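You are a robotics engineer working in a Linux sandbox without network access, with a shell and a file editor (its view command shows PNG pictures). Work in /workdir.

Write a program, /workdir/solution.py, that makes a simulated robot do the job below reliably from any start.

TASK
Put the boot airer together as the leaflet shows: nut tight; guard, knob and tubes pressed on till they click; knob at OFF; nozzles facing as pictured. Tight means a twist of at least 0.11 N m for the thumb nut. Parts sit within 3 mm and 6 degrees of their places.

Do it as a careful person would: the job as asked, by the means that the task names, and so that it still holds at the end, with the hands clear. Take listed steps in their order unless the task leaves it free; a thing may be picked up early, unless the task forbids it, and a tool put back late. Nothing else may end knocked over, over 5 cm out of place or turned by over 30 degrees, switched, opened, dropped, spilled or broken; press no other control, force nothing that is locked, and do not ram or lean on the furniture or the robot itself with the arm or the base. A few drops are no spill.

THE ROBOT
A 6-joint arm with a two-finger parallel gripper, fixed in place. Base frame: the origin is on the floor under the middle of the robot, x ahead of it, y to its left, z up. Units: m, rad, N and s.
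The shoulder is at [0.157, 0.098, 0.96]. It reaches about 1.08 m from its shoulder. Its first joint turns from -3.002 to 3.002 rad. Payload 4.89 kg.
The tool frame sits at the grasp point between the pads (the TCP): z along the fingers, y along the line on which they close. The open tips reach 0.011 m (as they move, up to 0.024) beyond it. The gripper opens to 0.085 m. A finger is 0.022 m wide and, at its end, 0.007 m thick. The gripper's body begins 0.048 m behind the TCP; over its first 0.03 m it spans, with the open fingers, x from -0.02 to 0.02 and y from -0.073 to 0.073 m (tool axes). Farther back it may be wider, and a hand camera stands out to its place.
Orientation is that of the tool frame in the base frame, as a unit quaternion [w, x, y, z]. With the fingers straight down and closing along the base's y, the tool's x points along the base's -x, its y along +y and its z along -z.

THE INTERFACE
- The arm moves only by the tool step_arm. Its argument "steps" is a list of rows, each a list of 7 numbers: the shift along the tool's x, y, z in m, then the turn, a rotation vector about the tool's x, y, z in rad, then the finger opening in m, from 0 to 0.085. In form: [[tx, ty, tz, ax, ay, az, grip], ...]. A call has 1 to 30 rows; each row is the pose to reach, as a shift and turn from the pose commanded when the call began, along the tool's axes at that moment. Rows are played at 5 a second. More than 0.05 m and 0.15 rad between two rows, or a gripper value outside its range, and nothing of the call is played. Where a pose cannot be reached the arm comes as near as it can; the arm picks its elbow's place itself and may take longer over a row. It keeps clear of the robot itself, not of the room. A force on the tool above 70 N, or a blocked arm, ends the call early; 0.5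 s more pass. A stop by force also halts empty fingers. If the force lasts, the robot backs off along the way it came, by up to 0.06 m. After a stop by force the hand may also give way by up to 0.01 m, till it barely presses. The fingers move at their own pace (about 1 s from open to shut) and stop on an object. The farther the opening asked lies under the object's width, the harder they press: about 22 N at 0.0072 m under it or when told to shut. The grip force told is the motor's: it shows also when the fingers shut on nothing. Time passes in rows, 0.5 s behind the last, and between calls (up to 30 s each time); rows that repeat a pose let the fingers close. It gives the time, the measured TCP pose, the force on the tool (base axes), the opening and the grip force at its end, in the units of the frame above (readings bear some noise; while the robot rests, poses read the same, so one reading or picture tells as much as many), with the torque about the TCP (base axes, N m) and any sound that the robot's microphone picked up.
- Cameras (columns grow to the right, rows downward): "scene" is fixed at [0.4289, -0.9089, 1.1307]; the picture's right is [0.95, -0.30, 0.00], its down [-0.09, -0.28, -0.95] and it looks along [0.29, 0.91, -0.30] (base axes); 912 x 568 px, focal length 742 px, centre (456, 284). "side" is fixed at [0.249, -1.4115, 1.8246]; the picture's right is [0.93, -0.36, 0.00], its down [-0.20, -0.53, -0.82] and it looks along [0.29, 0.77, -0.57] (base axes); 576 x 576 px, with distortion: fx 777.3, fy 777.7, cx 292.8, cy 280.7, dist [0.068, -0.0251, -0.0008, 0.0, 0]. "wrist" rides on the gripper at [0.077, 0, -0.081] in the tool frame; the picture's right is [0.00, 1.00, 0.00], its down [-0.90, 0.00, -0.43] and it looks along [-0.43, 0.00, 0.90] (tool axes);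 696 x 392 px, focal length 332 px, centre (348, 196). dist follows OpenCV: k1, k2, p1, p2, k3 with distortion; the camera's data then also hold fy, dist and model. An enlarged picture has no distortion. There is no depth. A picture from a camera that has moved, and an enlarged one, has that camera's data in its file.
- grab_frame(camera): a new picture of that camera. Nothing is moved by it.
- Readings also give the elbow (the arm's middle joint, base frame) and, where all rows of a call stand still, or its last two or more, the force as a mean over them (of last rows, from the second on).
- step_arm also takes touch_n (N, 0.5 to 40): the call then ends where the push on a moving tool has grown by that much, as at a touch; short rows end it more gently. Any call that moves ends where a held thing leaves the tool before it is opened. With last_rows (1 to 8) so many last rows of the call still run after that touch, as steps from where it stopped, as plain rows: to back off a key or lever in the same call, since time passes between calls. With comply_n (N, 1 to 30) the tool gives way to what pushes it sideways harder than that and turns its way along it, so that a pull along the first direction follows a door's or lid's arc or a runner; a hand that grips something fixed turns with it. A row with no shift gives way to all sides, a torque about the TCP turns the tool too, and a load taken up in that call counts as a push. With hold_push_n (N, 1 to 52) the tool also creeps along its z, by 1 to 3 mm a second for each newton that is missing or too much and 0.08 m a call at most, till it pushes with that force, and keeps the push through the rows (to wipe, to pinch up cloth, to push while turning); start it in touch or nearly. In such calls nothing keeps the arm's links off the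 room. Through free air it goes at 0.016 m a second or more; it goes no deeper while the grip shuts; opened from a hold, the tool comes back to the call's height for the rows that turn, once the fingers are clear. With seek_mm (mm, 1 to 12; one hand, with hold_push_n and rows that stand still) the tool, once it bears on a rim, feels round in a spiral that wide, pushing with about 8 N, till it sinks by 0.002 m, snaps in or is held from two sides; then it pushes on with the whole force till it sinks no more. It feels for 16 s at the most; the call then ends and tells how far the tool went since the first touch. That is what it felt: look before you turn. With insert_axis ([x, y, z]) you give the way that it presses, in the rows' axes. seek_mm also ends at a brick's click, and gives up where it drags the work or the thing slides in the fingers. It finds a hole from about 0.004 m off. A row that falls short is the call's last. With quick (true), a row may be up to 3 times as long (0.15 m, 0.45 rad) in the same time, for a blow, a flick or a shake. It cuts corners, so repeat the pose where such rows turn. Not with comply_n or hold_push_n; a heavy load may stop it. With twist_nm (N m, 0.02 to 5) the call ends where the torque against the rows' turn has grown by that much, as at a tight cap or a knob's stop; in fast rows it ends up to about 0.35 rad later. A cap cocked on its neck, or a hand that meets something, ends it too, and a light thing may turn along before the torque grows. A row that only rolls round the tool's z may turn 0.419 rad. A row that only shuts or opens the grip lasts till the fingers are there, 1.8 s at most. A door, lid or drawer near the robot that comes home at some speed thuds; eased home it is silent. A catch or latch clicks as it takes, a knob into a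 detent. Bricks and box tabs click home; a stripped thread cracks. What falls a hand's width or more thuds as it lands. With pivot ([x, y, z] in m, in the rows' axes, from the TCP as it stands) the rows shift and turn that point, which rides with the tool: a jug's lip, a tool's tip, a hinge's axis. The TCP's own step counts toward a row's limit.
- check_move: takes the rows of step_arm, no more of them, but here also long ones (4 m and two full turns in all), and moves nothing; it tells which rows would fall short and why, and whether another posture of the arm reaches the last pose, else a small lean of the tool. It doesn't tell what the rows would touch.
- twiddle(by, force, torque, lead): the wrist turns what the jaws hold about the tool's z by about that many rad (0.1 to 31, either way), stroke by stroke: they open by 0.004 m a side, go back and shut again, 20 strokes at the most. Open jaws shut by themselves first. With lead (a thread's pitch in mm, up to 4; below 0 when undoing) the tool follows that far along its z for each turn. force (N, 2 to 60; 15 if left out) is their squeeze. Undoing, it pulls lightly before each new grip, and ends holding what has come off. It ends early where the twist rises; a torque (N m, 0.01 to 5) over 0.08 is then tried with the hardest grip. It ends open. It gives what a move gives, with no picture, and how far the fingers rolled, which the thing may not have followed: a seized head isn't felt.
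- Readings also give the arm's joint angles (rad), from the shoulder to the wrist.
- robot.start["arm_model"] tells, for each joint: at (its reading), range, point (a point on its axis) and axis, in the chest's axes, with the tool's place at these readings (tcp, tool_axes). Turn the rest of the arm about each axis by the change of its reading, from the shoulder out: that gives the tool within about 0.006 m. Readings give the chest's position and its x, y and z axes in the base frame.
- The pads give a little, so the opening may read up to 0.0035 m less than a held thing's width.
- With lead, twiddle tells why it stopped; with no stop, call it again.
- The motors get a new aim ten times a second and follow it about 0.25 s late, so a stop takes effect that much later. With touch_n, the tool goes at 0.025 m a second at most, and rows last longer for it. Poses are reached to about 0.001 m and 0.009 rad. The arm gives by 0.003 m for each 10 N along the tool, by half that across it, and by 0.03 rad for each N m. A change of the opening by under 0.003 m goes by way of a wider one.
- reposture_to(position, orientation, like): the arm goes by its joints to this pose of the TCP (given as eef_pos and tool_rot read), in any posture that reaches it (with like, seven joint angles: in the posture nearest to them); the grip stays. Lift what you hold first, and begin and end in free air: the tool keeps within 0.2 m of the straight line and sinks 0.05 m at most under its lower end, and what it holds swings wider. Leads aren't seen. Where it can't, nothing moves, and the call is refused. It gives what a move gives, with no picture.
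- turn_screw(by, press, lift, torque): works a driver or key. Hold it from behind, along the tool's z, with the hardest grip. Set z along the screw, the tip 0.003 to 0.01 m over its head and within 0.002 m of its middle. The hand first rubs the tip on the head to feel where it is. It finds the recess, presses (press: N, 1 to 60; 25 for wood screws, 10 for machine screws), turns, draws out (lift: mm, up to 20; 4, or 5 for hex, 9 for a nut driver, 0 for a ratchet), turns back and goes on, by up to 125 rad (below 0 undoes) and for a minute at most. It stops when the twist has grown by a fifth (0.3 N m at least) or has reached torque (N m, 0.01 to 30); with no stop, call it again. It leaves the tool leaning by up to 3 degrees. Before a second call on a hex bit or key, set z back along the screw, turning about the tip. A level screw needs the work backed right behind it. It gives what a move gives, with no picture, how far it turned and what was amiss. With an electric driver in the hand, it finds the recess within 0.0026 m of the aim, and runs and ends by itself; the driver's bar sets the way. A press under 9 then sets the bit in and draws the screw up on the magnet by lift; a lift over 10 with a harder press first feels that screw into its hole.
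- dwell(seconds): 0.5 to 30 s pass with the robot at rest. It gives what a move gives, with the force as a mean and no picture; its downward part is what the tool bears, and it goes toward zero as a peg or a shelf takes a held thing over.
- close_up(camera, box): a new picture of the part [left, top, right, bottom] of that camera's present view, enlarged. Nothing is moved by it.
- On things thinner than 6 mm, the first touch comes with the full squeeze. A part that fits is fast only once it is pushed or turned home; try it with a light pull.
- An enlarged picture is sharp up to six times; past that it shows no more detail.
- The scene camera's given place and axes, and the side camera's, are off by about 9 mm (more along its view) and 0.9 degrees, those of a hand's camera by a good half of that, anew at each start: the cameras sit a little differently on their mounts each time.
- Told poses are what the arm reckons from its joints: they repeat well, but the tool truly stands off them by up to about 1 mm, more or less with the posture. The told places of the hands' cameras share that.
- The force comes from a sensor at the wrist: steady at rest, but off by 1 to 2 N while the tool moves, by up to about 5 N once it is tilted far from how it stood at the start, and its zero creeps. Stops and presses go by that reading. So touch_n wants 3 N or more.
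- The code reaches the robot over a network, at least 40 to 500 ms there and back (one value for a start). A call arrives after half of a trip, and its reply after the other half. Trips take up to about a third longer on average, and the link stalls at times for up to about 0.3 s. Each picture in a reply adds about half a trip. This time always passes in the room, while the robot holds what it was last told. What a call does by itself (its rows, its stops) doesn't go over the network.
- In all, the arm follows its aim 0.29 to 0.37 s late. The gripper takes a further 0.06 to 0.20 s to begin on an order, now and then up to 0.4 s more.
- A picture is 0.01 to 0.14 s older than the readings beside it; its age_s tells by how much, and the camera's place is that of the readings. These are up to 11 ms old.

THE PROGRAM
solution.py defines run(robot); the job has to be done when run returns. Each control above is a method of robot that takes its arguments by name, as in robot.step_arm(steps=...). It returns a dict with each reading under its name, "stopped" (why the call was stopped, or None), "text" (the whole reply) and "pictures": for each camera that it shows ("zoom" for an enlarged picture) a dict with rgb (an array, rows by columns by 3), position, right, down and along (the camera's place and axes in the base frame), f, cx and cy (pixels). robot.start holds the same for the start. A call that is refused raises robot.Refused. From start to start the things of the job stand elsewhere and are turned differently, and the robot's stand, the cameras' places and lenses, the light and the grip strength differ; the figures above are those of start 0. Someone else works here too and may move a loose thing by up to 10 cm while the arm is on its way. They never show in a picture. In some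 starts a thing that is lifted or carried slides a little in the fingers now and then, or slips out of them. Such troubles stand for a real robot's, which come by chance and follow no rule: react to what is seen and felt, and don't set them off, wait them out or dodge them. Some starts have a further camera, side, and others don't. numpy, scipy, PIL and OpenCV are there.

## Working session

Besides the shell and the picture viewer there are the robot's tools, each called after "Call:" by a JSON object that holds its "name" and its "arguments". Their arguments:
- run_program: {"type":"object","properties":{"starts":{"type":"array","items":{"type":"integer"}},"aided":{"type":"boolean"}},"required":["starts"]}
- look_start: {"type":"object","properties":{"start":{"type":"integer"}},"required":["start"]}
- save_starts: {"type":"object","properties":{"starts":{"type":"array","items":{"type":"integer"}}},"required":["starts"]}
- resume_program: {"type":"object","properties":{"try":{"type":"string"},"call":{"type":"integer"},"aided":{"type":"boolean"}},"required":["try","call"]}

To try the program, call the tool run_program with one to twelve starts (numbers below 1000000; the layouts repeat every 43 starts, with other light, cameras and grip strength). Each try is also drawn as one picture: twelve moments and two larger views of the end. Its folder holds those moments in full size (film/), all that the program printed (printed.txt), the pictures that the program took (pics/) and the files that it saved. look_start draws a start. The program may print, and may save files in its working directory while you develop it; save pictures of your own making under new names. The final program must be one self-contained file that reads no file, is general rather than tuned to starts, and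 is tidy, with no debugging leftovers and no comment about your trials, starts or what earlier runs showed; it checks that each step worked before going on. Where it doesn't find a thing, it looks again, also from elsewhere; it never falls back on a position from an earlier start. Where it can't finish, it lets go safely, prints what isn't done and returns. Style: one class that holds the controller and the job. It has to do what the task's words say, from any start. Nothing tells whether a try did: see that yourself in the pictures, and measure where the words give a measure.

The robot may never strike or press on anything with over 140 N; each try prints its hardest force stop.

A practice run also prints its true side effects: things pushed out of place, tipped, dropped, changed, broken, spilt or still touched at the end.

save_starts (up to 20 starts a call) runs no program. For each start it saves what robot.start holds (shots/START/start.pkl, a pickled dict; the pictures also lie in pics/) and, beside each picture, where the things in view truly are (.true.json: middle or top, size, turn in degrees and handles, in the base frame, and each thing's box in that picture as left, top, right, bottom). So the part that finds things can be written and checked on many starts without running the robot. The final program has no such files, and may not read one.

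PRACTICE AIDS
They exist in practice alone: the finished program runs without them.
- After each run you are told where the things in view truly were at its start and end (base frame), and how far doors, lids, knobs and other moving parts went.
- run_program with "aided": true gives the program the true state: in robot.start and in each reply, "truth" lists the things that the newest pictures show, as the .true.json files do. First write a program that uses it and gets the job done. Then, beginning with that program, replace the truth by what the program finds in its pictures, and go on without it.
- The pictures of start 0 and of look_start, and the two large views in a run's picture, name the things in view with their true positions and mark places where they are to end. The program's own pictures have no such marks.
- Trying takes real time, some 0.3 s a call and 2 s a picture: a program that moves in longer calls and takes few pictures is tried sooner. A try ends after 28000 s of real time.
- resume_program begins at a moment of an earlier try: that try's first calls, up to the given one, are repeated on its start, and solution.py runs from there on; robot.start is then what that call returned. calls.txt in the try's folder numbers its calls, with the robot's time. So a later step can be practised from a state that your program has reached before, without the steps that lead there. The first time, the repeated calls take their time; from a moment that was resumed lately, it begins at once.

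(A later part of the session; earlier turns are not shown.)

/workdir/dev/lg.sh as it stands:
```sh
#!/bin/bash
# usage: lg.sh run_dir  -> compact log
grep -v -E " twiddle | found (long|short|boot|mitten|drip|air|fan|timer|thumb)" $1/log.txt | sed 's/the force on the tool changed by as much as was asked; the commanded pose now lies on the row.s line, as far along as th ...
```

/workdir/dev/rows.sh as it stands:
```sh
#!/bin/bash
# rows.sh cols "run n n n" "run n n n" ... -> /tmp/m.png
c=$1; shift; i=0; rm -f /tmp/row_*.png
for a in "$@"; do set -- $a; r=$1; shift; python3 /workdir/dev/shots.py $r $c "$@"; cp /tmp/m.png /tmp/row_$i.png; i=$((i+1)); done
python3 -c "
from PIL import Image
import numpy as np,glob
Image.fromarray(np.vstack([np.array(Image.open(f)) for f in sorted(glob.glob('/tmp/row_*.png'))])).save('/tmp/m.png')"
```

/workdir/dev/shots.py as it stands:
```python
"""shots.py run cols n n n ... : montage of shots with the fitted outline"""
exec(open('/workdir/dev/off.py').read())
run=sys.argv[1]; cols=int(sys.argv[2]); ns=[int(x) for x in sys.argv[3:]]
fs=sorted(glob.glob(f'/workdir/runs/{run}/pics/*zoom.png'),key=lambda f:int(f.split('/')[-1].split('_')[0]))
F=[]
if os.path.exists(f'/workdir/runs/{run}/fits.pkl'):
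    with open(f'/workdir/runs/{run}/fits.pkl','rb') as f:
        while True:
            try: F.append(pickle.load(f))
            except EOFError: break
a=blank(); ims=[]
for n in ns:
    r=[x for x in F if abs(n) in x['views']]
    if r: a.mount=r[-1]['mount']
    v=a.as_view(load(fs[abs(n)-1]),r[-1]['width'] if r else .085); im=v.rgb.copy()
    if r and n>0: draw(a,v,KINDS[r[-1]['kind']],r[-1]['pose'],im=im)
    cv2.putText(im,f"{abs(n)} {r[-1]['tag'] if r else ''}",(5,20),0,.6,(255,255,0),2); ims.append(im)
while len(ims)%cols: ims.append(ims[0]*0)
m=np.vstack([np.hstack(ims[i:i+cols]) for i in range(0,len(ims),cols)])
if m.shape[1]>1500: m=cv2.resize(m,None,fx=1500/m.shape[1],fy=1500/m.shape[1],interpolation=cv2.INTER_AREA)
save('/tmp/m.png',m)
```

Call:
{"name": "run_program", "arguments": {"starts": [22,24,27,29,63,64,66,68,69,71,86,88]}}

```text
start 22: the program ran to its end; ended at 1415 s after 609 calls; force stops 0; side effects: none; picture: runs/027_start22/film.png
truly, at the start (base frame, m): heater base middle [0.675, 0.023, 0.793], turned -89.0 degrees; fan wheel middle [0.529, 0.129, 0.759], turned 68.0 degrees; air filter middle [0.423, -0.143, 0.758], turned 70.0 degrees; seal ring middle [0.456, 0.328, 0.761], turned -89.0 degrees; boot nozzle middle [0.509, 0.409, 0.779], turned 17.0 degrees; drip collar middle [0.609, 0.468, 0.758], turned -45.0 degrees; seal ring middle [0.469, -0.292, 0.761], turned -89.0 degrees; boot nozzle middle [0.925, -0.28, 0.769], turned -133.0 degrees; drip collar middle [0.446, -0.43, 0.758], turned 119.0 degrees; seal ring middle [0.458, 0.253, 0.761], turned -89.0 degrees; mitten nozzle middle [0.466, 0.51, 0.779], turned -178.0 degrees; seal ring middle [0.468, -0.217, 0.761], turned -89.0 degrees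; mitten nozzle middle [0.545, -0.455, 0.779], turned -127.0 degrees; thumb nut middle [0.665, 0.221, 0.755], turned -81.0 degrees; fan guard middle [0.434, 0.052, 0.775], turned 177.0 degrees; timer knob middle [0.5, -0.15, 0.759], turned -143.0 degrees
truly, at the end (base frame, m): heater base middle [0.675, 0.023, 0.793], turned -89.0 degrees; fan wheel middle [0.634, 0.062, 0.819], turned 75.0 degrees; air filter middle [0.634, 0.062, 0.855], turned 70.0 degrees; seal ring middle [0.657, -0.105, 0.807], turned -59.0 degrees; boot nozzle middle [0.712, -0.039, 0.946], turned -89.0 degrees; drip collar middle [0.726, -0.038, 0.818], turned -41.0 degrees; seal ring middle [0.726, -0.039, 0.807], turned -90.0 degrees; boot nozzle middle [0.925, -0.28, 0.769], turned -133.0 degrees; drip collar middle [0.723, 0.086, 0.818], turned 105.0 degrees; seal ring middle [0.723, 0.086, 0.807], turned -89.0 degrees; mitten nozzle middle [0.652, 0.15, 0.911], turned 91.0 degrees; seal ring middle [0.653, 0.15, 0.807], turned -89.0 degrees; mitten nozzle middle [0.658, -0.106, 0.911], turned 91.0 degrees; fan guard middle [0.634, 0.062, 0.829], turned 177.0 degrees; timer knob middle [0.63, -0.03, 0.813], turned -89.0 degrees; long tube middle [0.726, -0.038, 0.873], turned 134.0 degrees
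Trying again: a mitten nozzle was not found.
Trying again: a boot nozzle was not found.
Trying again: a boot nozzle was not found.
Trying again: the boot nozzle is not where it was.
Trying again: the boot nozzle is not where it was.
Trying again: the boot nozzle cannot be taken.
Trying again: the boot nozzle cannot be taken.
Trying again: the boot nozzle cannot be taken.
Trying again: the boot nozzle is not where it was.
Trying again: the boot nozzle cannot be taken.
Trying again: the boot nozzle is not where it was.
Trying again: the boot nozzle is not where it was.
Trying again: the boot nozzle cannot be taken.
Trying again: the boot nozzle is not where it was.
Stopped: the boot nozzle could not be fitted.
Not fitted: 1 boot nozzle.

start 24: the program ran to its end; ended at 1029 s after 469 calls; force stops 0; side effects: none; picture: runs/027_start24/film.png
truly, at the start (base frame, m): heater base middle [0.775, 0.035, 0.793], turned -90.0 degrees; fan wheel middle [0.515, 0.17, 0.759], turned 138.0 degrees; air filter middle [0.634, -0.02, 0.758], turned -22.0 degrees; seal ring middle [0.563, 0.345, 0.761], turned -90.0 degrees; boot nozzle middle [0.634, 0.062, 0.779], turned 111.0 degrees; drip collar middle [0.624, 0.483, 0.758], turned 127.0 degrees; seal ring middle [0.563, -0.275, 0.761], turned -90.0 degrees; boot nozzle middle [0.635, -0.101, 0.779], turned 62.0 degrees; drip collar middle [0.877, -0.35, 0.758], turned -154.0 degrees; seal ring middle [0.563, 0.27, 0.761], turned -90.0 degrees; mitten nozzle middle [0.775, 0.391, 0.789], turned -47.0 degrees; seal ring middle [0.563, -0.2, 0.761], turned -90.0 degrees; mitten nozzle middle [0.688, -0.2, 0.789], turned -90.0 degrees; thumb nut middle [0.503, 0.012, 0.751], turned -9.0 degrees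; fan guard middle [0.614, 0.151, 0.775], turned 166.0 degrees; timer knob middle [0.507, -0.108, 0.757], turned 63.0 degrees
truly, at the end (base frame, m): heater base middle [0.775, 0.035, 0.793], turned -90.0 degrees; fan wheel middle [0.735, 0.075, 0.819], turned 135.0 degrees; air filter middle [0.735, 0.075, 0.855], turned -52.0 degrees; seal ring middle [0.825, 0.098, 0.807], turned -88.0 degrees; boot nozzle middle [0.811, 0.098, 0.946], turned -90.0 degrees; drip collar middle [0.826, -0.027, 0.818], turned 129.0 degrees; seal ring middle [0.755, 0.164, 0.807], turned -89.0 degrees; boot nozzle middle [0.811, -0.027, 0.946], turned -90.0 degrees; drip collar middle [0.825, 0.097, 0.818], turned -155.0 degrees; seal ring middle [0.754, -0.092, 0.807], turned -147.0 degrees; mitten nozzle middle [0.755, 0.163, 0.911], turned -90.0 degrees; seal ring middle [0.825, -0.026, 0.807], turned -91.0 degrees; mitten nozzle middle [0.755, -0.093, 0.911], turned 90.0 degrees; thumb nut middle [0.735, 0.075, 0.834], turned -14.0 degrees; fan guard middle [0.735, 0.075, 0.829], turned 167.0 degrees; timer knob middle [0.729, -0.016, 0.813], turned -89.0 degrees
Trying again: the thumb nut cannot be taken.
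The boot airer is assembled.

start 27: the program ran to its end; ended at 797 s after 396 calls; force stops 0; side effects: none; picture: runs/027_start27/film.png
truly, at the start (base frame, m): heater base middle [0.625, 0.035, 0.793], turned -90.0 degrees; fan wheel middle [0.479, 0.088, 0.759], turned 1.0 degrees; air filter middle [0.417, -0.054, 0.758], turned -22.0 degrees; seal ring middle [0.413, 0.345, 0.761], turned -90.0 degrees; boot nozzle middle [0.547, 0.467, 0.779], turned -21.0 degrees; drip collar middle [0.661, 0.387, 0.758], turned -123.0 degrees; seal ring middle [0.413, -0.275, 0.761], turned -90.0 degrees; boot nozzle middle [0.535, -0.377, 0.779], turned -69.0 degrees; drip collar middle [0.431, -0.439, 0.753], turned 14.0 degrees; seal ring middle [0.413, 0.27, 0.761], turned -90.0 degrees; mitten nozzle middle [0.438, 0.427, 0.789], turned 145.0 degrees; seal ring middle [0.413, -0.2, 0.761], turned -90.0 degrees; mitten nozzle middle [0.719, -0.254, 0.789], turned -9.0 degrees; thumb nut middle [0.422, -0.129, 0.755], turned -64.0 degrees; fan guard middle [0.397, 0.077, 0.775], turned 47.0 degrees; timer knob middle [0.355, -0.271, 0.756], turned 166.0 degrees
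truly, at the end (base frame, m): heater base middle [0.625, 0.035, 0.793], turned -90.0 degrees; fan wheel middle [0.585, 0.076, 0.819], turned 0.0 degrees; air filter middle [0.585, 0.075, 0.855], turned -22.0 degrees; seal ring middle [0.675, 0.098, 0.807], turned -91.0 degrees; boot nozzle middle [0.661, -0.027, 0.946], turned -90.0 degrees; drip collar middle [0.675, 0.098, 0.818], turned -74.0 degrees; seal ring middle [0.604, -0.092, 0.807], turned -90.0 degrees; boot nozzle middle [0.661, 0.097, 0.946], turned -90.0 degrees; drip collar middle [0.675, -0.027, 0.818], turned 107.0 degrees; seal ring middle [0.675, -0.026, 0.807], turned -91.0 degrees; mitten nozzle middle [0.605, -0.093, 0.911], turned 90.0 degrees; seal ring middle [0.605, 0.164, 0.807], turned -120.0 degrees; mitten nozzle middle [0.605, 0.163, 0.911], turned -90.0 degrees; thumb nut middle [0.585, 0.075, 0.834], turned 149.0 degrees; fan guard middle [0.585, 0.075, 0.829], turned 48.0 degrees; timer knob middle [0.579, -0.017, 0.813], turned -90.0 degrees
The boot airer is assembled.

start 29: the program ran to its end; ended at 821 s after 398 calls; force stops 0; side effects: none; picture: runs/027_start29/film.png
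truly, at the start (base frame, m): heater base middle [0.775, 0.035, 0.793], turned -90.0 degrees; fan wheel middle [0.523, 0.104, 0.759], turned 74.0 degrees; air filter middle [0.611, -0.132, 0.758], turned 100.0 degrees; seal ring middle [0.563, 0.345, 0.761], turned -90.0 degrees; boot nozzle middle [0.717, 0.463, 0.779], turned -50.0 degrees; drip collar middle [0.54, 0.432, 0.758], turned 152.0 degrees; seal ring middle [0.563, -0.275, 0.761], turned -90.0 degrees; boot nozzle middle [0.58, -0.47, 0.757], turned -141.0 degrees; drip collar middle [0.861, -0.315, 0.758], turned 83.0 degrees; seal ring middle [0.563, 0.27, 0.761], turned -90.0 degrees; mitten nozzle middle [0.877, 0.308, 0.789], turned -3.0 degrees; seal ring middle [0.563, -0.2, 0.761], turned -90.0 degrees; mitten nozzle middle [0.624, -0.357, 0.789], turned -2.0 degrees; thumb nut middle [0.626, 0.333, 0.755], turned 131.0 degrees; fan guard middle [0.587, -0.034, 0.775], turned -5.0 degrees; timer knob middle [0.505, -0.058, 0.756], turned -111.0 degrees
truly, at the end (base frame, m): heater base middle [0.775, 0.035, 0.793], turned -90.0 degrees; fan wheel middle [0.735, 0.075, 0.819], turned 75.0 degrees; air filter middle [0.736, 0.075, 0.855], turned 100.0 degrees; seal ring middle [0.755, 0.164, 0.807], turned -90.0 degrees; boot nozzle middle [0.811, 0.096, 0.946], turned -90.0 degrees; drip collar middle [0.825, 0.097, 0.818], turned 153.0 degrees; seal ring middle [0.825, 0.097, 0.807], turned -89.0 degrees; boot nozzle middle [0.811, -0.027, 0.946], turned -90.0 degrees; drip collar middle [0.825, -0.027, 0.818], turned 77.0 degrees; seal ring middle [0.755, -0.093, 0.807], turned -92.0 degrees; mitten nozzle middle [0.755, -0.093, 0.911], turned 89.0 degrees; seal ring middle [0.825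, -0.026, 0.807], turned -91.0 degrees; mitten nozzle middle [0.755, 0.163, 0.911], turned 89.0 degrees; thumb nut middle [0.735, 0.075, 0.834], turned 138.0 degrees; fan guard middle [0.735, 0.075, 0.829], turned -5.0 degrees; timer knob middle [0.729, -0.017, 0.813], turned -90.0 degrees
The boot airer is assembled.

start 63: the program ran to its end; ended at 847 s after 386 calls; force stops 0; side effects: none; picture: runs/027_start63/film.png
truly, at the start (base frame, m): heater base middle [0.725, 0.085, 0.793], turned -90.0 degrees; fan wheel middle [0.533, 0.046, 0.759], turned -152.0 degrees; air filter middle [0.497, -0.056, 0.758], turned -85.0 degrees; seal ring middle [0.513, 0.395, 0.761], turned -90.0 degrees; boot nozzle middle [0.573, 0.209, 0.779], turned 84.0 degrees; drip collar middle [0.582, 0.306, 0.758], turned 175.0 degrees; seal ring middle [0.513, -0.225, 0.761], turned -90.0 degrees; boot nozzle middle [0.721, -0.273, 0.779], turned -177.0 degrees; drip collar middle [0.509, -0.395, 0.748], turned 121.0 degrees; seal ring middle [0.513, 0.32, 0.761], turned -90.0 degrees; mitten nozzle middle [0.847, 0.422, 0.779], turned -173.0 degrees; seal ring middle [0.513, -0.15, 0.761], turned -90.0 degrees; mitten nozzle middle [0.646, -0.187, 0.789], turned -54.0 degrees; thumb nut middle [0.743, 0.28, 0.755], turned 13.0 degrees; fan guard middle [0.479, 0.197, 0.775], turned -175.0 degrees; timer knob middle [0.472, -0.293, 0.759], turned -153.0 degrees
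truly, at the end (base frame, m): heater base middle [0.725, 0.085, 0.793], turned -90.0 degrees; fan wheel middle [0.685, 0.125, 0.819], turned -156.0 degrees; air filter middle [0.685, 0.126, 0.855], turned -85.0 degrees; seal ring middle [0.775, 0.023, 0.807], turned -91.0 degrees; boot nozzle middle [0.761, 0.023, 0.946], turned -90.0 degrees; drip collar middle [0.775, 0.147, 0.818], turned -177.0 degrees; seal ring middle [0.704, 0.213, 0.807], turned -91.0 degrees; boot nozzle middle [0.761, 0.147, 0.946], turned -90.0 degrees; drip collar middle [0.776, 0.023, 0.818], turned 41.0 degrees; seal ring middle [0.775, 0.147, 0.807], turned -88.0 degrees; mitten nozzle middle [0.705, 0.213, 0.911], turned 90.0 degrees; seal ring middle [0.705, -0.044, 0.807], turned -88.0 degrees; mitten nozzle middle [0.705, -0.043, 0.911], turned -90.0 degrees; fan guard middle [0.685, 0.125, 0.829], turned -174.0 degrees; timer knob middle [0.679, 0.033, 0.813], turned -91.0 degrees; long tube middle [0.775, 0.023, 0.873], turned -105.0 degrees
The boot airer is assembled.

start 64: the program ran to its end; ended at 986 s after 474 calls; force stops 0; side effects: none; picture: runs/027_start64/film.png
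truly, at the start (base frame, m): heater base middle [0.725, -0.015, 0.793], turned -90.0 degrees; fan wheel middle [0.492, 0.401, 0.759], turned -76.0 degrees; air filter middle [0.572, -0.074, 0.758], turned 168.0 degrees; seal ring middle [0.513, 0.295, 0.761], turned -90.0 degrees; boot nozzle middle [0.659, 0.291, 0.779], turned -74.0 degrees; drip collar middle [0.62, 0.383, 0.758], turned -96.0 degrees; seal ring middle [0.513, -0.325, 0.761], turned -90.0 degrees; boot nozzle middle [0.549, -0.406, 0.779], turned -97.0 degrees; drip collar middle [0.76, -0.246, 0.758], turned 97.0 degrees; seal ring middle [0.513, 0.22, 0.761], turned -90.0 degrees; mitten nozzle middle [0.465, 0.003, 0.789], turned 91.0 degrees; seal ring middle [0.513, -0.25, 0.761], turned -90.0 degrees; mitten nozzle middle [0.62, -0.406, 0.789], turned -94.0 degrees; thumb nut middle [0.488, 0.076, 0.755], turned -57.0 degrees; fan guard middle [0.501, -0.163, 0.775], turned -33.0 degrees; timer knob middle [0.586, -0.14, 0.759], turned 63.0 degrees
truly, at the end (base frame, m): heater base middle [0.725, -0.015, 0.793], turned -90.0 degrees; fan wheel middle [0.685, 0.025, 0.819], turned -74.0 degrees; air filter middle [0.685, 0.024, 0.855], turned 167.0 degrees; seal ring middle [0.774, -0.077, 0.807], turned -91.0 degrees; boot nozzle middle [0.761, -0.077, 0.946], turned -90.0 degrees; drip collar middle [0.775, -0.077, 0.818], turned -105.0 degrees; seal ring middle [0.705, 0.114, 0.807], turned -90.0 degrees; boot nozzle middle [0.761, 0.047, 0.946], turned -90.0 degrees; drip collar middle [0.775, 0.047, 0.818], turned -10.0 degrees; seal ring middle [0.775, 0.048, 0.807], turned -90.0 degrees; mitten nozzle middle [0.705, -0.143, 0.911], turned 89.0 degrees; seal ring middle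 [0.705, -0.142, 0.807], turned -91.0 degrees; mitten nozzle middle [0.705, 0.113, 0.911], turned 90.0 degrees; thumb nut middle [0.685, 0.025, 0.834], turned -60.0 degrees; fan guard middle [0.685, 0.025, 0.829], turned -33.0 degrees; timer knob middle [0.679, -0.067, 0.813], turned -90.0 degrees
Trying again: the drip collar is not where it was.
Trying again: a boot nozzle was not found.
The boot airer is assembled.

start 66: the program ran to its end; ended at 850 s after 383 calls; force stops 0; side effects: none; picture: runs/027_start66/film.png
truly, at the start (base frame, m): heater base middle [0.775, 0.135, 0.793], turned -90.0 degrees; fan wheel middle [0.726, 0.51, 0.759], turned 1.0 degrees; air filter middle [0.629, 0.025, 0.758], turned 152.0 degrees; seal ring middle [0.563, 0.445, 0.761], turned -90.0 degrees; boot nozzle middle [0.664, 0.343, 0.779], turned -126.0 degrees; drip collar middle [0.677, 0.602, 0.754], turned 25.0 degrees; seal ring middle [0.563, -0.175, 0.761], turned -90.0 degrees; boot nozzle middle [0.636, -0.259, 0.779], turned -96.0 degrees; drip collar middle [0.798, -0.287, 0.758], turned -115.0 degrees; seal ring middle [0.563, 0.37, 0.761], turned -90.0 degrees; mitten nozzle middle [0.834, 0.537, 0.789], turned -100.0 degrees; seal ring middle [0.563, -0.1, 0.761], turned -90.0 degrees; mitten nozzle middle [0.941, -0.145, 0.755], turned 109.0 degrees; thumb nut middle [0.742, 0.369, 0.755], turned 85.0 degrees; fan guard middle [0.571, 0.231, 0.775], turned -143.0 degrees; timer knob middle [0.537, 0.058, 0.759], turned 174.0 degrees
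truly, at the end (base frame, m): heater base middle [0.775, 0.135, 0.793], turned -90.0 degrees; fan wheel middle [0.734, 0.175, 0.819], turned -20.0 degrees; air filter middle [0.735, 0.176, 0.855], turned 152.0 degrees; seal ring middle [0.755, 0.007, 0.807], turned -30.0 degrees; boot nozzle middle [0.811, 0.073, 0.946], turned -90.0 degrees; drip collar middle [0.825, 0.072, 0.818], turned -62.0 degrees; seal ring middle [0.824, 0.073, 0.807], turned -90.0 degrees; boot nozzle middle [0.811, 0.197, 0.946], turned -90.0 degrees; drip collar middle [0.825, 0.197, 0.818], turned -100.0 degrees; seal ring middle [0.825, 0.197, 0.807], turned -91.0 degrees; mitten nozzle middle [0.755, 0.007, 0.911], turned -90.0 degrees; seal ring middle [0.755, 0.263, 0.807], turned -87.0 degrees; mitten nozzle middle [0.754, 0.263, 0.911], turned 90.0 degrees; thumb nut middle [0.735, 0.175, 0.834], turned 91.0 degrees; fan guard middle [0.735, 0.175, 0.829], turned -146.0 degrees; timer knob middle [0.729, 0.083, 0.813], turned -90.0 degrees
The boot airer is assembled.

start 68: the program ran to its end; ended at 922 s after 393 calls; force stops 0; side effects: none; picture: runs/027_start68/film.png
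truly, at the start (base frame, m): heater base middle [0.776, 0.139, 0.793], turned -90.0 degrees; fan wheel middle [0.635, 0.067, 0.759], turned 102.0 degrees; air filter middle [0.637, -0.106, 0.758], turned -65.0 degrees; seal ring middle [0.565, 0.45, 0.761], turned -90.0 degrees; boot nozzle middle [0.839, 0.379, 0.779], turned -22.0 degrees; drip collar middle [0.577, 0.602, 0.755], turned -5.0 degrees; seal ring middle [0.563, -0.17, 0.761], turned -90.0 degrees; boot nozzle middle [0.821, -0.252, 0.779], turned 148.0 degrees; drip collar middle [0.575, -0.023, 0.758], turned 96.0 degrees; seal ring middle [0.565, 0.375, 0.761], turned -90.0 degrees; mitten nozzle middle [0.53, 0.187, 0.789], turned 150.0 degrees; seal ring middle [0.563, -0.095, 0.761], turned -90.0 degrees; mitten nozzle middle [0.697, -0.247, 0.789], turned 104.0 degrees; thumb nut middle [0.518, 0.339, 0.755], turned 91.0 degrees; fan guard middle [0.522, 0.085, 0.775], turned -100.0 degrees; timer knob middle [0.613, 0.218, 0.759], turned -169.0 degrees
truly, at the end (base frame, m): heater base middle [0.776, 0.14, 0.793], turned -90.0 degrees; fan wheel middle [0.736, 0.18, 0.819], turned 105.0 degrees; air filter middle [0.736, 0.179, 0.855], turned -65.0 degrees; seal ring middle [0.756, 0.012, 0.807], turned -150.0 degrees; boot nozzle middle [0.813, 0.202, 0.946], turned -91.0 degrees; drip collar middle [0.826, 0.078, 0.818], turned 79.0 degrees; seal ring middle [0.826, 0.078, 0.807], turned -92.0 degrees; boot nozzle middle [0.812, 0.077, 0.946], turned -90.0 degrees; drip collar middle [0.826, 0.201, 0.818], turned 92.0 degrees; seal ring middle [0.826, 0.202, 0.807], turned -91.0 degrees; mitten nozzle middle [0.756, 0.268, 0.911], turned -90.0 degrees; seal ring middle [0.757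, 0.268, 0.807], turned -89.0 degrees; mitten nozzle middle [0.756, 0.012, 0.911], turned -89.0 degrees; thumb nut middle [0.736, 0.18, 0.834], turned 98.0 degrees; fan guard middle [0.736, 0.18, 0.829], turned -100.0 degrees; timer knob middle [0.73, 0.088, 0.813], turned -91.0 degrees
The boot airer is assembled.

start 69: the program ran to its end; ended at 1097 s after 522 calls; force stops 0; side effects: none; picture: runs/027_start69/film.png
truly, at the start (base frame, m): heater base middle [0.671, 0.033, 0.793], turned -90.0 degrees; fan wheel middle [0.525, 0.168, 0.759], turned -90.0 degrees; air filter middle [0.654, 0.267, 0.758], turned 169.0 degrees; seal ring middle [0.46, 0.343, 0.761], turned -90.0 degrees; boot nozzle middle [0.576, 0.306, 0.779], turned 87.0 degrees; drip collar middle [0.49, 0.481, 0.758], turned -113.0 degrees; seal ring middle [0.459, -0.277, 0.761], turned -90.0 degrees; boot nozzle middle [0.729, -0.203, 0.779], turned -116.0 degrees; drip collar middle [0.528, -0.153, 0.758], turned 100.0 degrees; seal ring middle [0.46, 0.268, 0.761], turned -90.0 degrees; mitten nozzle middle [0.68, 0.405, 0.789], turned 177.0 degrees; seal ring middle [0.459, -0.202, 0.761], turned -90.0 degrees; mitten nozzle middle [0.513, -0.444, 0.779], turned 124.0 degrees; thumb nut middle [0.452, 0.392, 0.755], turned 11.0 degrees; fan guard middle [0.459, 0.074, 0.775], turned 2.0 degrees; timer knob middle [0.45, -0.109, 0.759], turned -115.0 degrees
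truly, at the end (base frame, m): heater base middle [0.671, 0.033, 0.793], turned -90.0 degrees; fan wheel middle [0.631, 0.073, 0.819], turned -90.0 degrees; air filter middle [0.632, 0.072, 0.855], turned 170.0 degrees; seal ring middle [0.721, 0.094, 0.807], turned -152.0 degrees; boot nozzle middle [0.707, -0.029, 0.946], turned -90.0 degrees; drip collar middle [0.721, -0.029, 0.818], turned -112.0 degrees; seal ring middle [0.651, -0.095, 0.807], turned 180.0 degrees; boot nozzle middle [0.708, 0.095, 0.946], turned -90.0 degrees; drip collar middle [0.721, 0.095, 0.818], turned 102.0 degrees; seal ring middle [0.722, -0.03, 0.807], turned -90.0 degrees; mitten nozzle middle [0.651, -0.095, 0.911], turned -90.0 degrees; seal ring middle [0.651, 0.16, 0.807], turned -90.0 degrees; mitten nozzle middle [0.651, 0.161, 0.911], turned -90.0 degrees; thumb nut middle [0.631, 0.073, 0.834], turned 65.0 degrees; fan guard middle [0.631, 0.073, 0.829], turned 2.0 degrees; timer knob middle [0.625, -0.019, 0.813], turned -90.0 degrees
Trying again: the seal ring clung to a finger.
Trying again: a move ended early (stopped in row 13: the held thing left the tool; the commanded pose is now the measured one).
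The boot airer is assembled.

start 71: the program ran to its end; ended at 804 s after 401 calls; force stops 0; side effects: none; picture: runs/027_start71/film.png
truly, at the start (base frame, m): heater base middle [0.775, -0.015, 0.793], turned -90.0 degrees; fan wheel middle [0.626, 0.137, 0.759], turned -136.0 degrees; air filter middle [0.634, -0.141, 0.758], turned -149.0 degrees; seal ring middle [0.563, 0.295, 0.761], turned -90.0 degrees; boot nozzle middle [0.709, 0.249, 0.779], turned 38.0 degrees; drip collar middle [0.527, 0.44, 0.756], turned 109.0 degrees; seal ring middle [0.563, -0.325, 0.761], turned -90.0 degrees; boot nozzle middle [0.685, -0.418, 0.779], turned 47.0 degrees; drip collar middle [0.735, -0.281, 0.758], turned 2.0 degrees; seal ring middle [0.563, 0.22, 0.761], turned -90.0 degrees; mitten nozzle middle [0.659, 0.396, 0.789], turned 86.0 degrees; seal ring middle [0.563, -0.25, 0.761], turned -90.0 degrees; mitten nozzle middle [0.858, -0.257, 0.789], turned -82.0 degrees; thumb nut middle [0.559, 0.053, 0.755], turned 75.0 degrees; fan guard middle [0.635, 0.036, 0.775], turned 0.0 degrees; timer knob middle [0.797, -0.225, 0.759], turned -166.0 degrees
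truly, at the end (base frame, m): heater base middle [0.775, -0.015, 0.793], turned -90.0 degrees; fan wheel middle [0.735, 0.025, 0.819], turned -135.0 degrees; air filter middle [0.735, 0.025, 0.855], turned -149.0 degrees; seal ring middle [0.755, -0.143, 0.807], turned -88.0 degrees; boot nozzle middle [0.811, 0.047, 0.946], turned -90.0 degrees; drip collar middle [0.825, -0.077, 0.818], turned -177.0 degrees; seal ring middle [0.824, -0.076, 0.807], turned -91.0 degrees; boot nozzle middle [0.811, -0.076, 0.946], turned -90.0 degrees; drip collar middle [0.825, 0.047, 0.818], turned 3.0 degrees; seal ring middle [0.756, 0.114, 0.807], turned -91.0 degrees; mitten nozzle middle [0.755, -0.142, 0.911], turned 90.0 degrees; seal ring middle [0.826, 0.048, 0.807], turned -89.0 degrees; mitten nozzle middle [0.755, 0.114, 0.911], turned 90.0 degrees; thumb nut middle [0.735, 0.025, 0.834], turned 74.0 degrees; fan guard middle [0.735, 0.025, 0.829], turned 0.0 degrees; timer knob middle [0.729, -0.067, 0.813], turned -90.0 degrees
The boot airer is assembled.

start 86: the program ran to its end; ended at 1116 s after 447 calls; force stops 0; side effects: none; picture: runs/027_start86/film.png
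truly, at the start (base frame, m): heater base middle [0.826, 0.023, 0.793], turned -89.0 degrees; fan wheel middle [0.564, 0.15, 0.759], turned -130.0 degrees; air filter middle [0.627, -0.006, 0.758], turned 90.0 degrees; seal ring middle [0.609, 0.329, 0.761], turned -89.0 degrees; boot nozzle middle [0.568, 0.529, 0.757], turned -64.0 degrees; drip collar middle [0.721, 0.497, 0.753], turned -86.0 degrees; seal ring middle [0.619, -0.29, 0.761], turned -89.0 degrees; boot nozzle middle [0.688, -0.306, 0.779], turned 81.0 degrees; drip collar middle [0.595, -0.377, 0.758], turned 68.0 degrees; seal ring middle [0.61, 0.254, 0.761], turned -89.0 degrees; mitten nozzle middle [0.889, 0.42, 0.789], turned -51.0 degrees; seal ring middle [0.618, -0.215, 0.761], turned -89.0 degrees; mitten nozzle middle [0.909, -0.18, 0.789], turned -42.0 degrees; thumb nut middle [0.556, 0.031, 0.751], turned 95.0 degrees; fan guard middle [0.669, 0.111, 0.775], turned 35.0 degrees; timer knob middle [0.652, -0.088, 0.759], turned 149.0 degrees
truly, at the end (base frame, m): heater base middle [0.826, 0.023, 0.793], turned -89.0 degrees; fan wheel middle [0.786, 0.062, 0.819], turned -134.0 degrees; air filter middle [0.786, 0.063, 0.855], turned 89.0 degrees; seal ring middle [0.804, 0.151, 0.807], turned -89.0 degrees; boot nozzle middle [0.862, 0.085, 0.946], turned -89.0 degrees; drip collar middle [0.876, -0.038, 0.818], turned 8.0 degrees; seal ring middle [0.809, -0.105, 0.807], turned -89.0 degrees; boot nozzle middle [0.863, -0.038, 0.946], turned -89.0 degrees; drip collar middle [0.876, 0.086, 0.818], turned 72.0 degrees; seal ring middle [0.875, 0.086, 0.807], turned -89.0 degrees; mitten nozzle middle [0.808, -0.105, 0.911], turned -89.0 degrees; seal ring middle [0.877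, -0.039, 0.807], turned -87.0 degrees; mitten nozzle middle [0.805, 0.15, 0.911], turned 90.0 degrees; thumb nut middle [0.785, 0.062, 0.834], turned 119.0 degrees; fan guard middle [0.785, 0.062, 0.829], turned 17.0 degrees; timer knob middle [0.781, -0.03, 0.813], turned -90.0 degrees
Trying again: the fan guard is not where it was.
Trying again: a move ended early (stopped in row 17: the held thing left the tool; the commanded pose is now the measured one).
The boot airer is assembled.

start 88: the program ran to its end; ended at 951 s after 422 calls; force stops 0; side effects: none; picture: runs/027_start88/film.png
truly, at the start (base frame, m): heater base middle [0.625, -0.015, 0.793], turned -90.0 degrees; fan wheel middle [0.591, 0.202, 0.759], turned 43.0 degrees; air filter middle [0.367, 0.034, 0.758], turned 23.0 degrees; seal ring middle [0.413, 0.295, 0.761], turned -90.0 degrees; boot nozzle middle [0.391, 0.419, 0.779], turned -175.0 degrees; drip collar middle [0.509, 0.465, 0.748], turned 164.0 degrees; seal ring middle [0.413, -0.325, 0.761], turned -90.0 degrees; boot nozzle middle [0.452, -0.085, 0.779], turned -86.0 degrees; drip collar middle [0.506, -0.436, 0.758], turned -45.0 degrees; seal ring middle [0.413, 0.22, 0.761], turned -90.0 degrees; mitten nozzle middle [0.8, 0.278, 0.755], turned 67.0 degrees; seal ring middle [0.413, -0.25, 0.761], turned -90.0 degrees; mitten nozzle middle [0.414, -0.176, 0.789], turned 109.0 degrees; thumb nut middle [0.583, 0.275, 0.755], turned 33.0 degrees; fan guard middle [0.457, 0.122, 0.775], turned -172.0 degrees; timer knob middle [0.375, -0.03, 0.759], turned 93.0 degrees
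truly, at the end (base frame, m): heater base middle [0.625, -0.015, 0.793], turned -90.0 degrees; fan wheel middle [0.585, 0.025, 0.819], turned 45.0 degrees; air filter middle [0.584, 0.026, 0.855], turned 24.0 degrees; seal ring middle [0.604, 0.114, 0.807], turned -89.0 degrees; boot nozzle middle [0.661, -0.077, 0.946], turned -90.0 degrees; drip collar middle [0.675, -0.077, 0.818], turned 88.0 degrees; seal ring middle [0.674, 0.048, 0.807], turned -90.0 degrees; boot nozzle middle [0.661, 0.047, 0.946], turned -90.0 degrees; drip collar middle [0.675, 0.047, 0.818], turned -44.0 degrees; seal ring middle [0.674, -0.077, 0.807], turned -90.0 degrees; mitten nozzle middle [0.605, 0.113, 0.911], turned -90.0 degrees; seal ring middle [0.604, -0.143, 0.807], turned -148.0 degrees; mitten nozzle middle [0.605, -0.143, 0.911], turned -89.0 degrees; thumb nut middle [0.585, 0.025, 0.834], turned 39.0 degrees; fan guard middle [0.585, 0.025, 0.829], turned -172.0 degrees; timer knob middle [0.579, -0.067, 0.813], turned -89.0 degrees
The boot airer is assembled.
```

```bash
cd /workdir; bash dev/lg.sh runs/027_start22 | grep -E "SETBACK|plan (boot|mitten)" | tail -32| cut -c1-130; grep -E "found (boot|mitten)" runs/027_start22/log.txt | cut -c1-130; grep -E "found boot" runs/027_start64/log.txt | cut -c1-130; bash dev/lg.sh runs/027_start24 | grep -B6 -A12 "SETBACK" | grep -v "found seal" | cut -c1-150;grep -E "found thumb" runs/027_start24/log.txt; ls runs/027_start22/film | head -20
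```

```text
683 #80 plan mitten nozzle 1.5 (0, 0.0, 0, 32) ((-20, -128), 270)
688 #81 plan mitten nozzle 1.5 (0, 0.0, 0, 32) ((-20, -128), 270)
715 #84 SETBACK a mitten nozzle was not found
748 #94 plan mitten nozzle 2.1 (0, 180.0, 0, 32) ((-20, 128), 90)
768 #95 plan mitten nozzle 2.1 (0, 180.0, 0, 32) ((-20, 128), 90)
794 #99 plan boot nozzle 0.6 (0, 0.0, 0, 44) ((50, -62), 0)
803 #100 plan boot nozzle 0.6 (0, 0.0, 0, 44) ((50, -62), 0)
829 #103 SETBACK a boot nozzle was not found
860 #113 SETBACK a boot nozzle was not found
900 #123 plan boot nozzle 11.5 (2, 90.0, -60, 75) aside
923 #124 SETBACK the boot nozzle is not where it was
956 #134 plan boot nozzle 1.1 (0, 0.0, 0, 44) ((50, 62), 0)
973 #135 SETBACK the boot nozzle is not where it was
1005 #145 SETBACK the boot nozzle cannot be taken
1055 #155 SETBACK the boot nozzle cannot be taken
1103 #165 SETBACK the boot nozzle cannot be taken
1147 #175 plan boot nozzle 11.2 (3, -90.0, 50, 75) aside
1166 #176 SETBACK the boot nozzle is not where it was
1197 #186 SETBACK the boot nozzle cannot be taken
1247 #196 plan boot nozzle 7.2 (2, 90.0, -10, 75) ((50, 62), 0)
1263 #197 SETBACK the boot nozzle is not where it was
1296 #207 plan boot nozzle 13.1 (3, -90.0, 80, 75) aside
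1315 #208 SETBACK the boot nozzle is not where it was
1346 #218 SETBACK the boot nozzle cannot be taken
1392 #228 plan boot nozzle 11.3 (3, -90.0, 60, 75) aside
1410 #229 SETBACK the boot nozzle is not where it was
52 #16 found boot nozzle 0.99 [-160.9 402.4 -0.5 | -1.0 0.8 105.2]
52 #16 found mitten nozzle 0.9 [-139.8 -474.9 -9.3 | -0.3 -0.2 52.2]
748 #94 found boot nozzle 1.0 [-161.1 402.7 -0.2 | -0.8 0.7 105.3]
748 #94 found mitten nozzle 0.95 [-198.8 491.1 -9.4 | 0.0 0.5 -179.1]
900 #123 found boot nozzle 0.36 [261.8 -267.6 9.7 | -43.2 -106.5 97.4]
956 #134 found boot nozzle 0.38 [230.6 -298.8 -11.4 | 1.2 3.0 -42.0]
1005 #145 found boot nozzle 0.39 [244.9 -336.4 9.9 | -22.8 134.6 113.5]
1055 #155 found boot nozzle 0.43 [202.8 -303.1 13.7 | 67.7 94.0 64.7]
1103 #165 found boot nozzle 0.42 [221.1 -283.5 7.6 | -29.9 112.7 -87.6]
1147 #175 found boot nozzle 0.36 [261.9 -267.7 10.6 | -41.2 -107.6 96.1]
1197 #186 found boot nozzle 0.37 [262.8 -269.8 13.3 | -42.5 -110.3 93.4]
1247 #196 found boot nozzle 0.34 [233.5 -295.8 -11.1 | -0.0 1.8 -8.7]
1296 #207 found boot nozzle 0.39 [261.1 -266.7 7.9 | -39.2 -104.9 99.2]
1346 #218 found boot nozzle 0.34 [232.4 -336.8 13.8 | -9.9 132.4 111.5]
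1392 #228 found boot nozzle 0.39 [261.1 -266.4 7.2 | -40.1 -103.8 99.7]
50 #16 found boot nozzle 0.98 [-53.3 309.8 -0.5 | 0.0 1.2 15.9]
50 #16 found boot nozzle 1.0 [-162.0 -393.0 -0.5 | -0.1 1.0 -6.6]
680 #93 found boot nozzle 0.97 [-53.5 309.9 -0.6 | -0.0 1.3 15.9]
945 #131 found boot nozzle 0.58 [-162.2 -392.2 -1.1 | 1.4 1.0 -0.1]
145 #25   inspect 0.83 [-2.0 -0.9 0.9 | -8.1 11.3 -9.0] [-262.7 -143.7 -1.6 | -45.8 -12.5 141.6]
145 #25 plan timer knob 1.7 (0, 213.75, 0, 48) aside
147 #26   inspect 0.75 [0.1 -0.1 0.3 | -0.1 -0.3 -0.4] [-262.9 -143.5 -1.4 | -45.4 -12.9 141.4]
153 #26   grip [0.2 0.0 0.0 | -0.2 -0.1 -0.0] 0.0333 36.7 [0.6, -0.9, 0.7]
160 #27   hold 0.83 [-0.5 0.1 0.3 | 0.8 -1.1 -0.4] 0.0333
164 #27     stopped in row 13: touch None [0.7, -0.4, 1.4]
167 #27 SETBACK the thumb nut cannot be taken
200 #37 base 0.5 [0.0 0.0 0.0 | 0.0 0.0 -0.1]
200 #37 plan thumb nut 1.4 (0, 0.0, 0, 38) ((-40, 40), 0)
219 #38   inspect 0.9 [2.7 -3.2 -4.4 | -9.3 -7.7 -0.3] [-265.6 -26.4 -8.3 | -8.5 -31.2 -0.0]
219 #38 plan thumb nut 3.5 (0, 330.0, 20, 38) ((-40, 40), 30)
223 #39   inspect 0.77 [-0.8 0.8 4.9 | 0.5 -2.2 -0.0] [-268.6 -24.7 -4.5 | -4.1 -34.5 -14.7]
223 #39 plan thumb nut 2.3 (0, 15.0, 10, 38) ((-40, 40), 345)
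227 #40   inspect 0.8 [1.2 0.1 -0.8 | 1.0 -6.6 0.1] [-267.2 -25.0 -4.5 | -4.3 -41.1 -13.4]
233 #40   grip [-0.1 -0.1 -0.5 | 0.1 -0.1 -0.4] 0.0252 32.1 [-1.2, -0.5, 0.9]
54 #16 found thumb nut 0.61 [-270.0 -23.4 -5.6 | 0.0 -21.7 0.8]
200 #37 found thumb nut 0.64 [-270.0 -23.3 -5.4 | 0.8 -23.4 0.4]
00_0s.png
01_28s.png
02_89s.png
03_113s.png
04_145s.png
05_356s.png
06_444s.png
07_609s.png
08_766s.png
09_947s.png
10_1315s.png
11_1415s.png
```

```bash
cd /workdir; export OMP_NUM_THREADS=1; bash dev/rows.sh 3 "027_start22 -1 -7 -8 -9 -15 -16"
```

```text
(no output)
```

View /tmp/m.png

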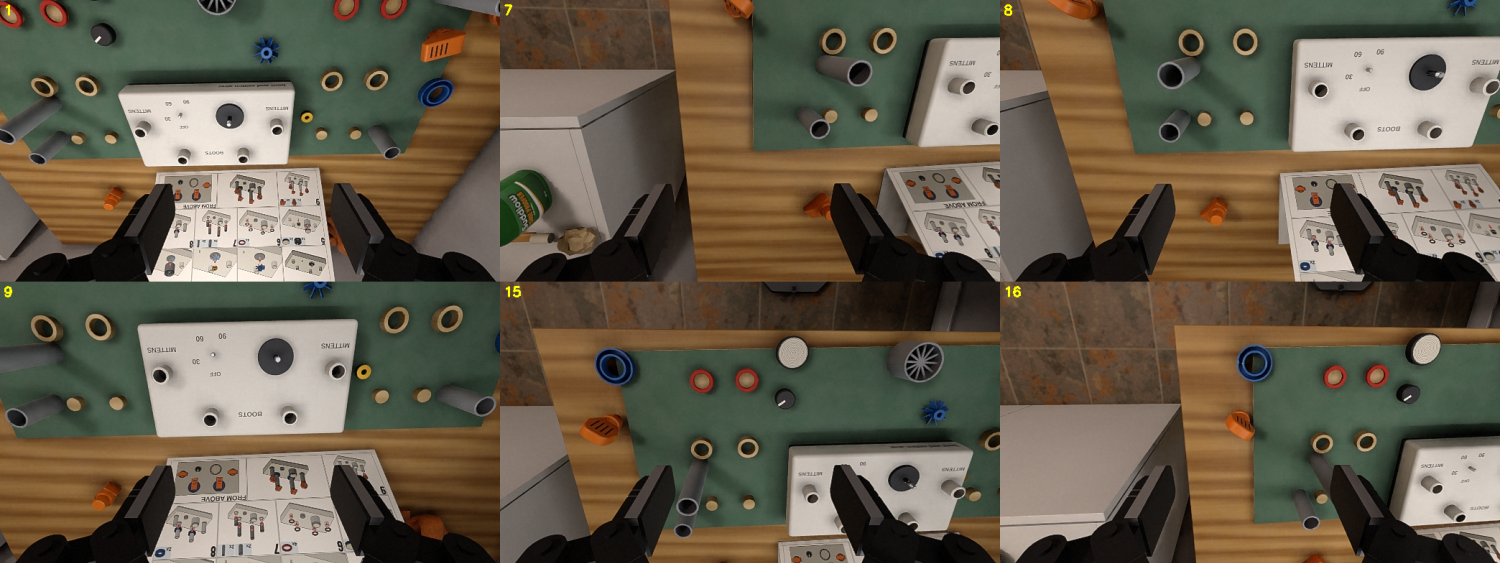

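```bash
cd /workdir; export OMP_NUM_THREADS=1; bash dev/rows.sh 3 "027_start22 -124 -135 -176 -11 -12 -13" "027_start24 38 39 40"
```

```text
(no output)
```

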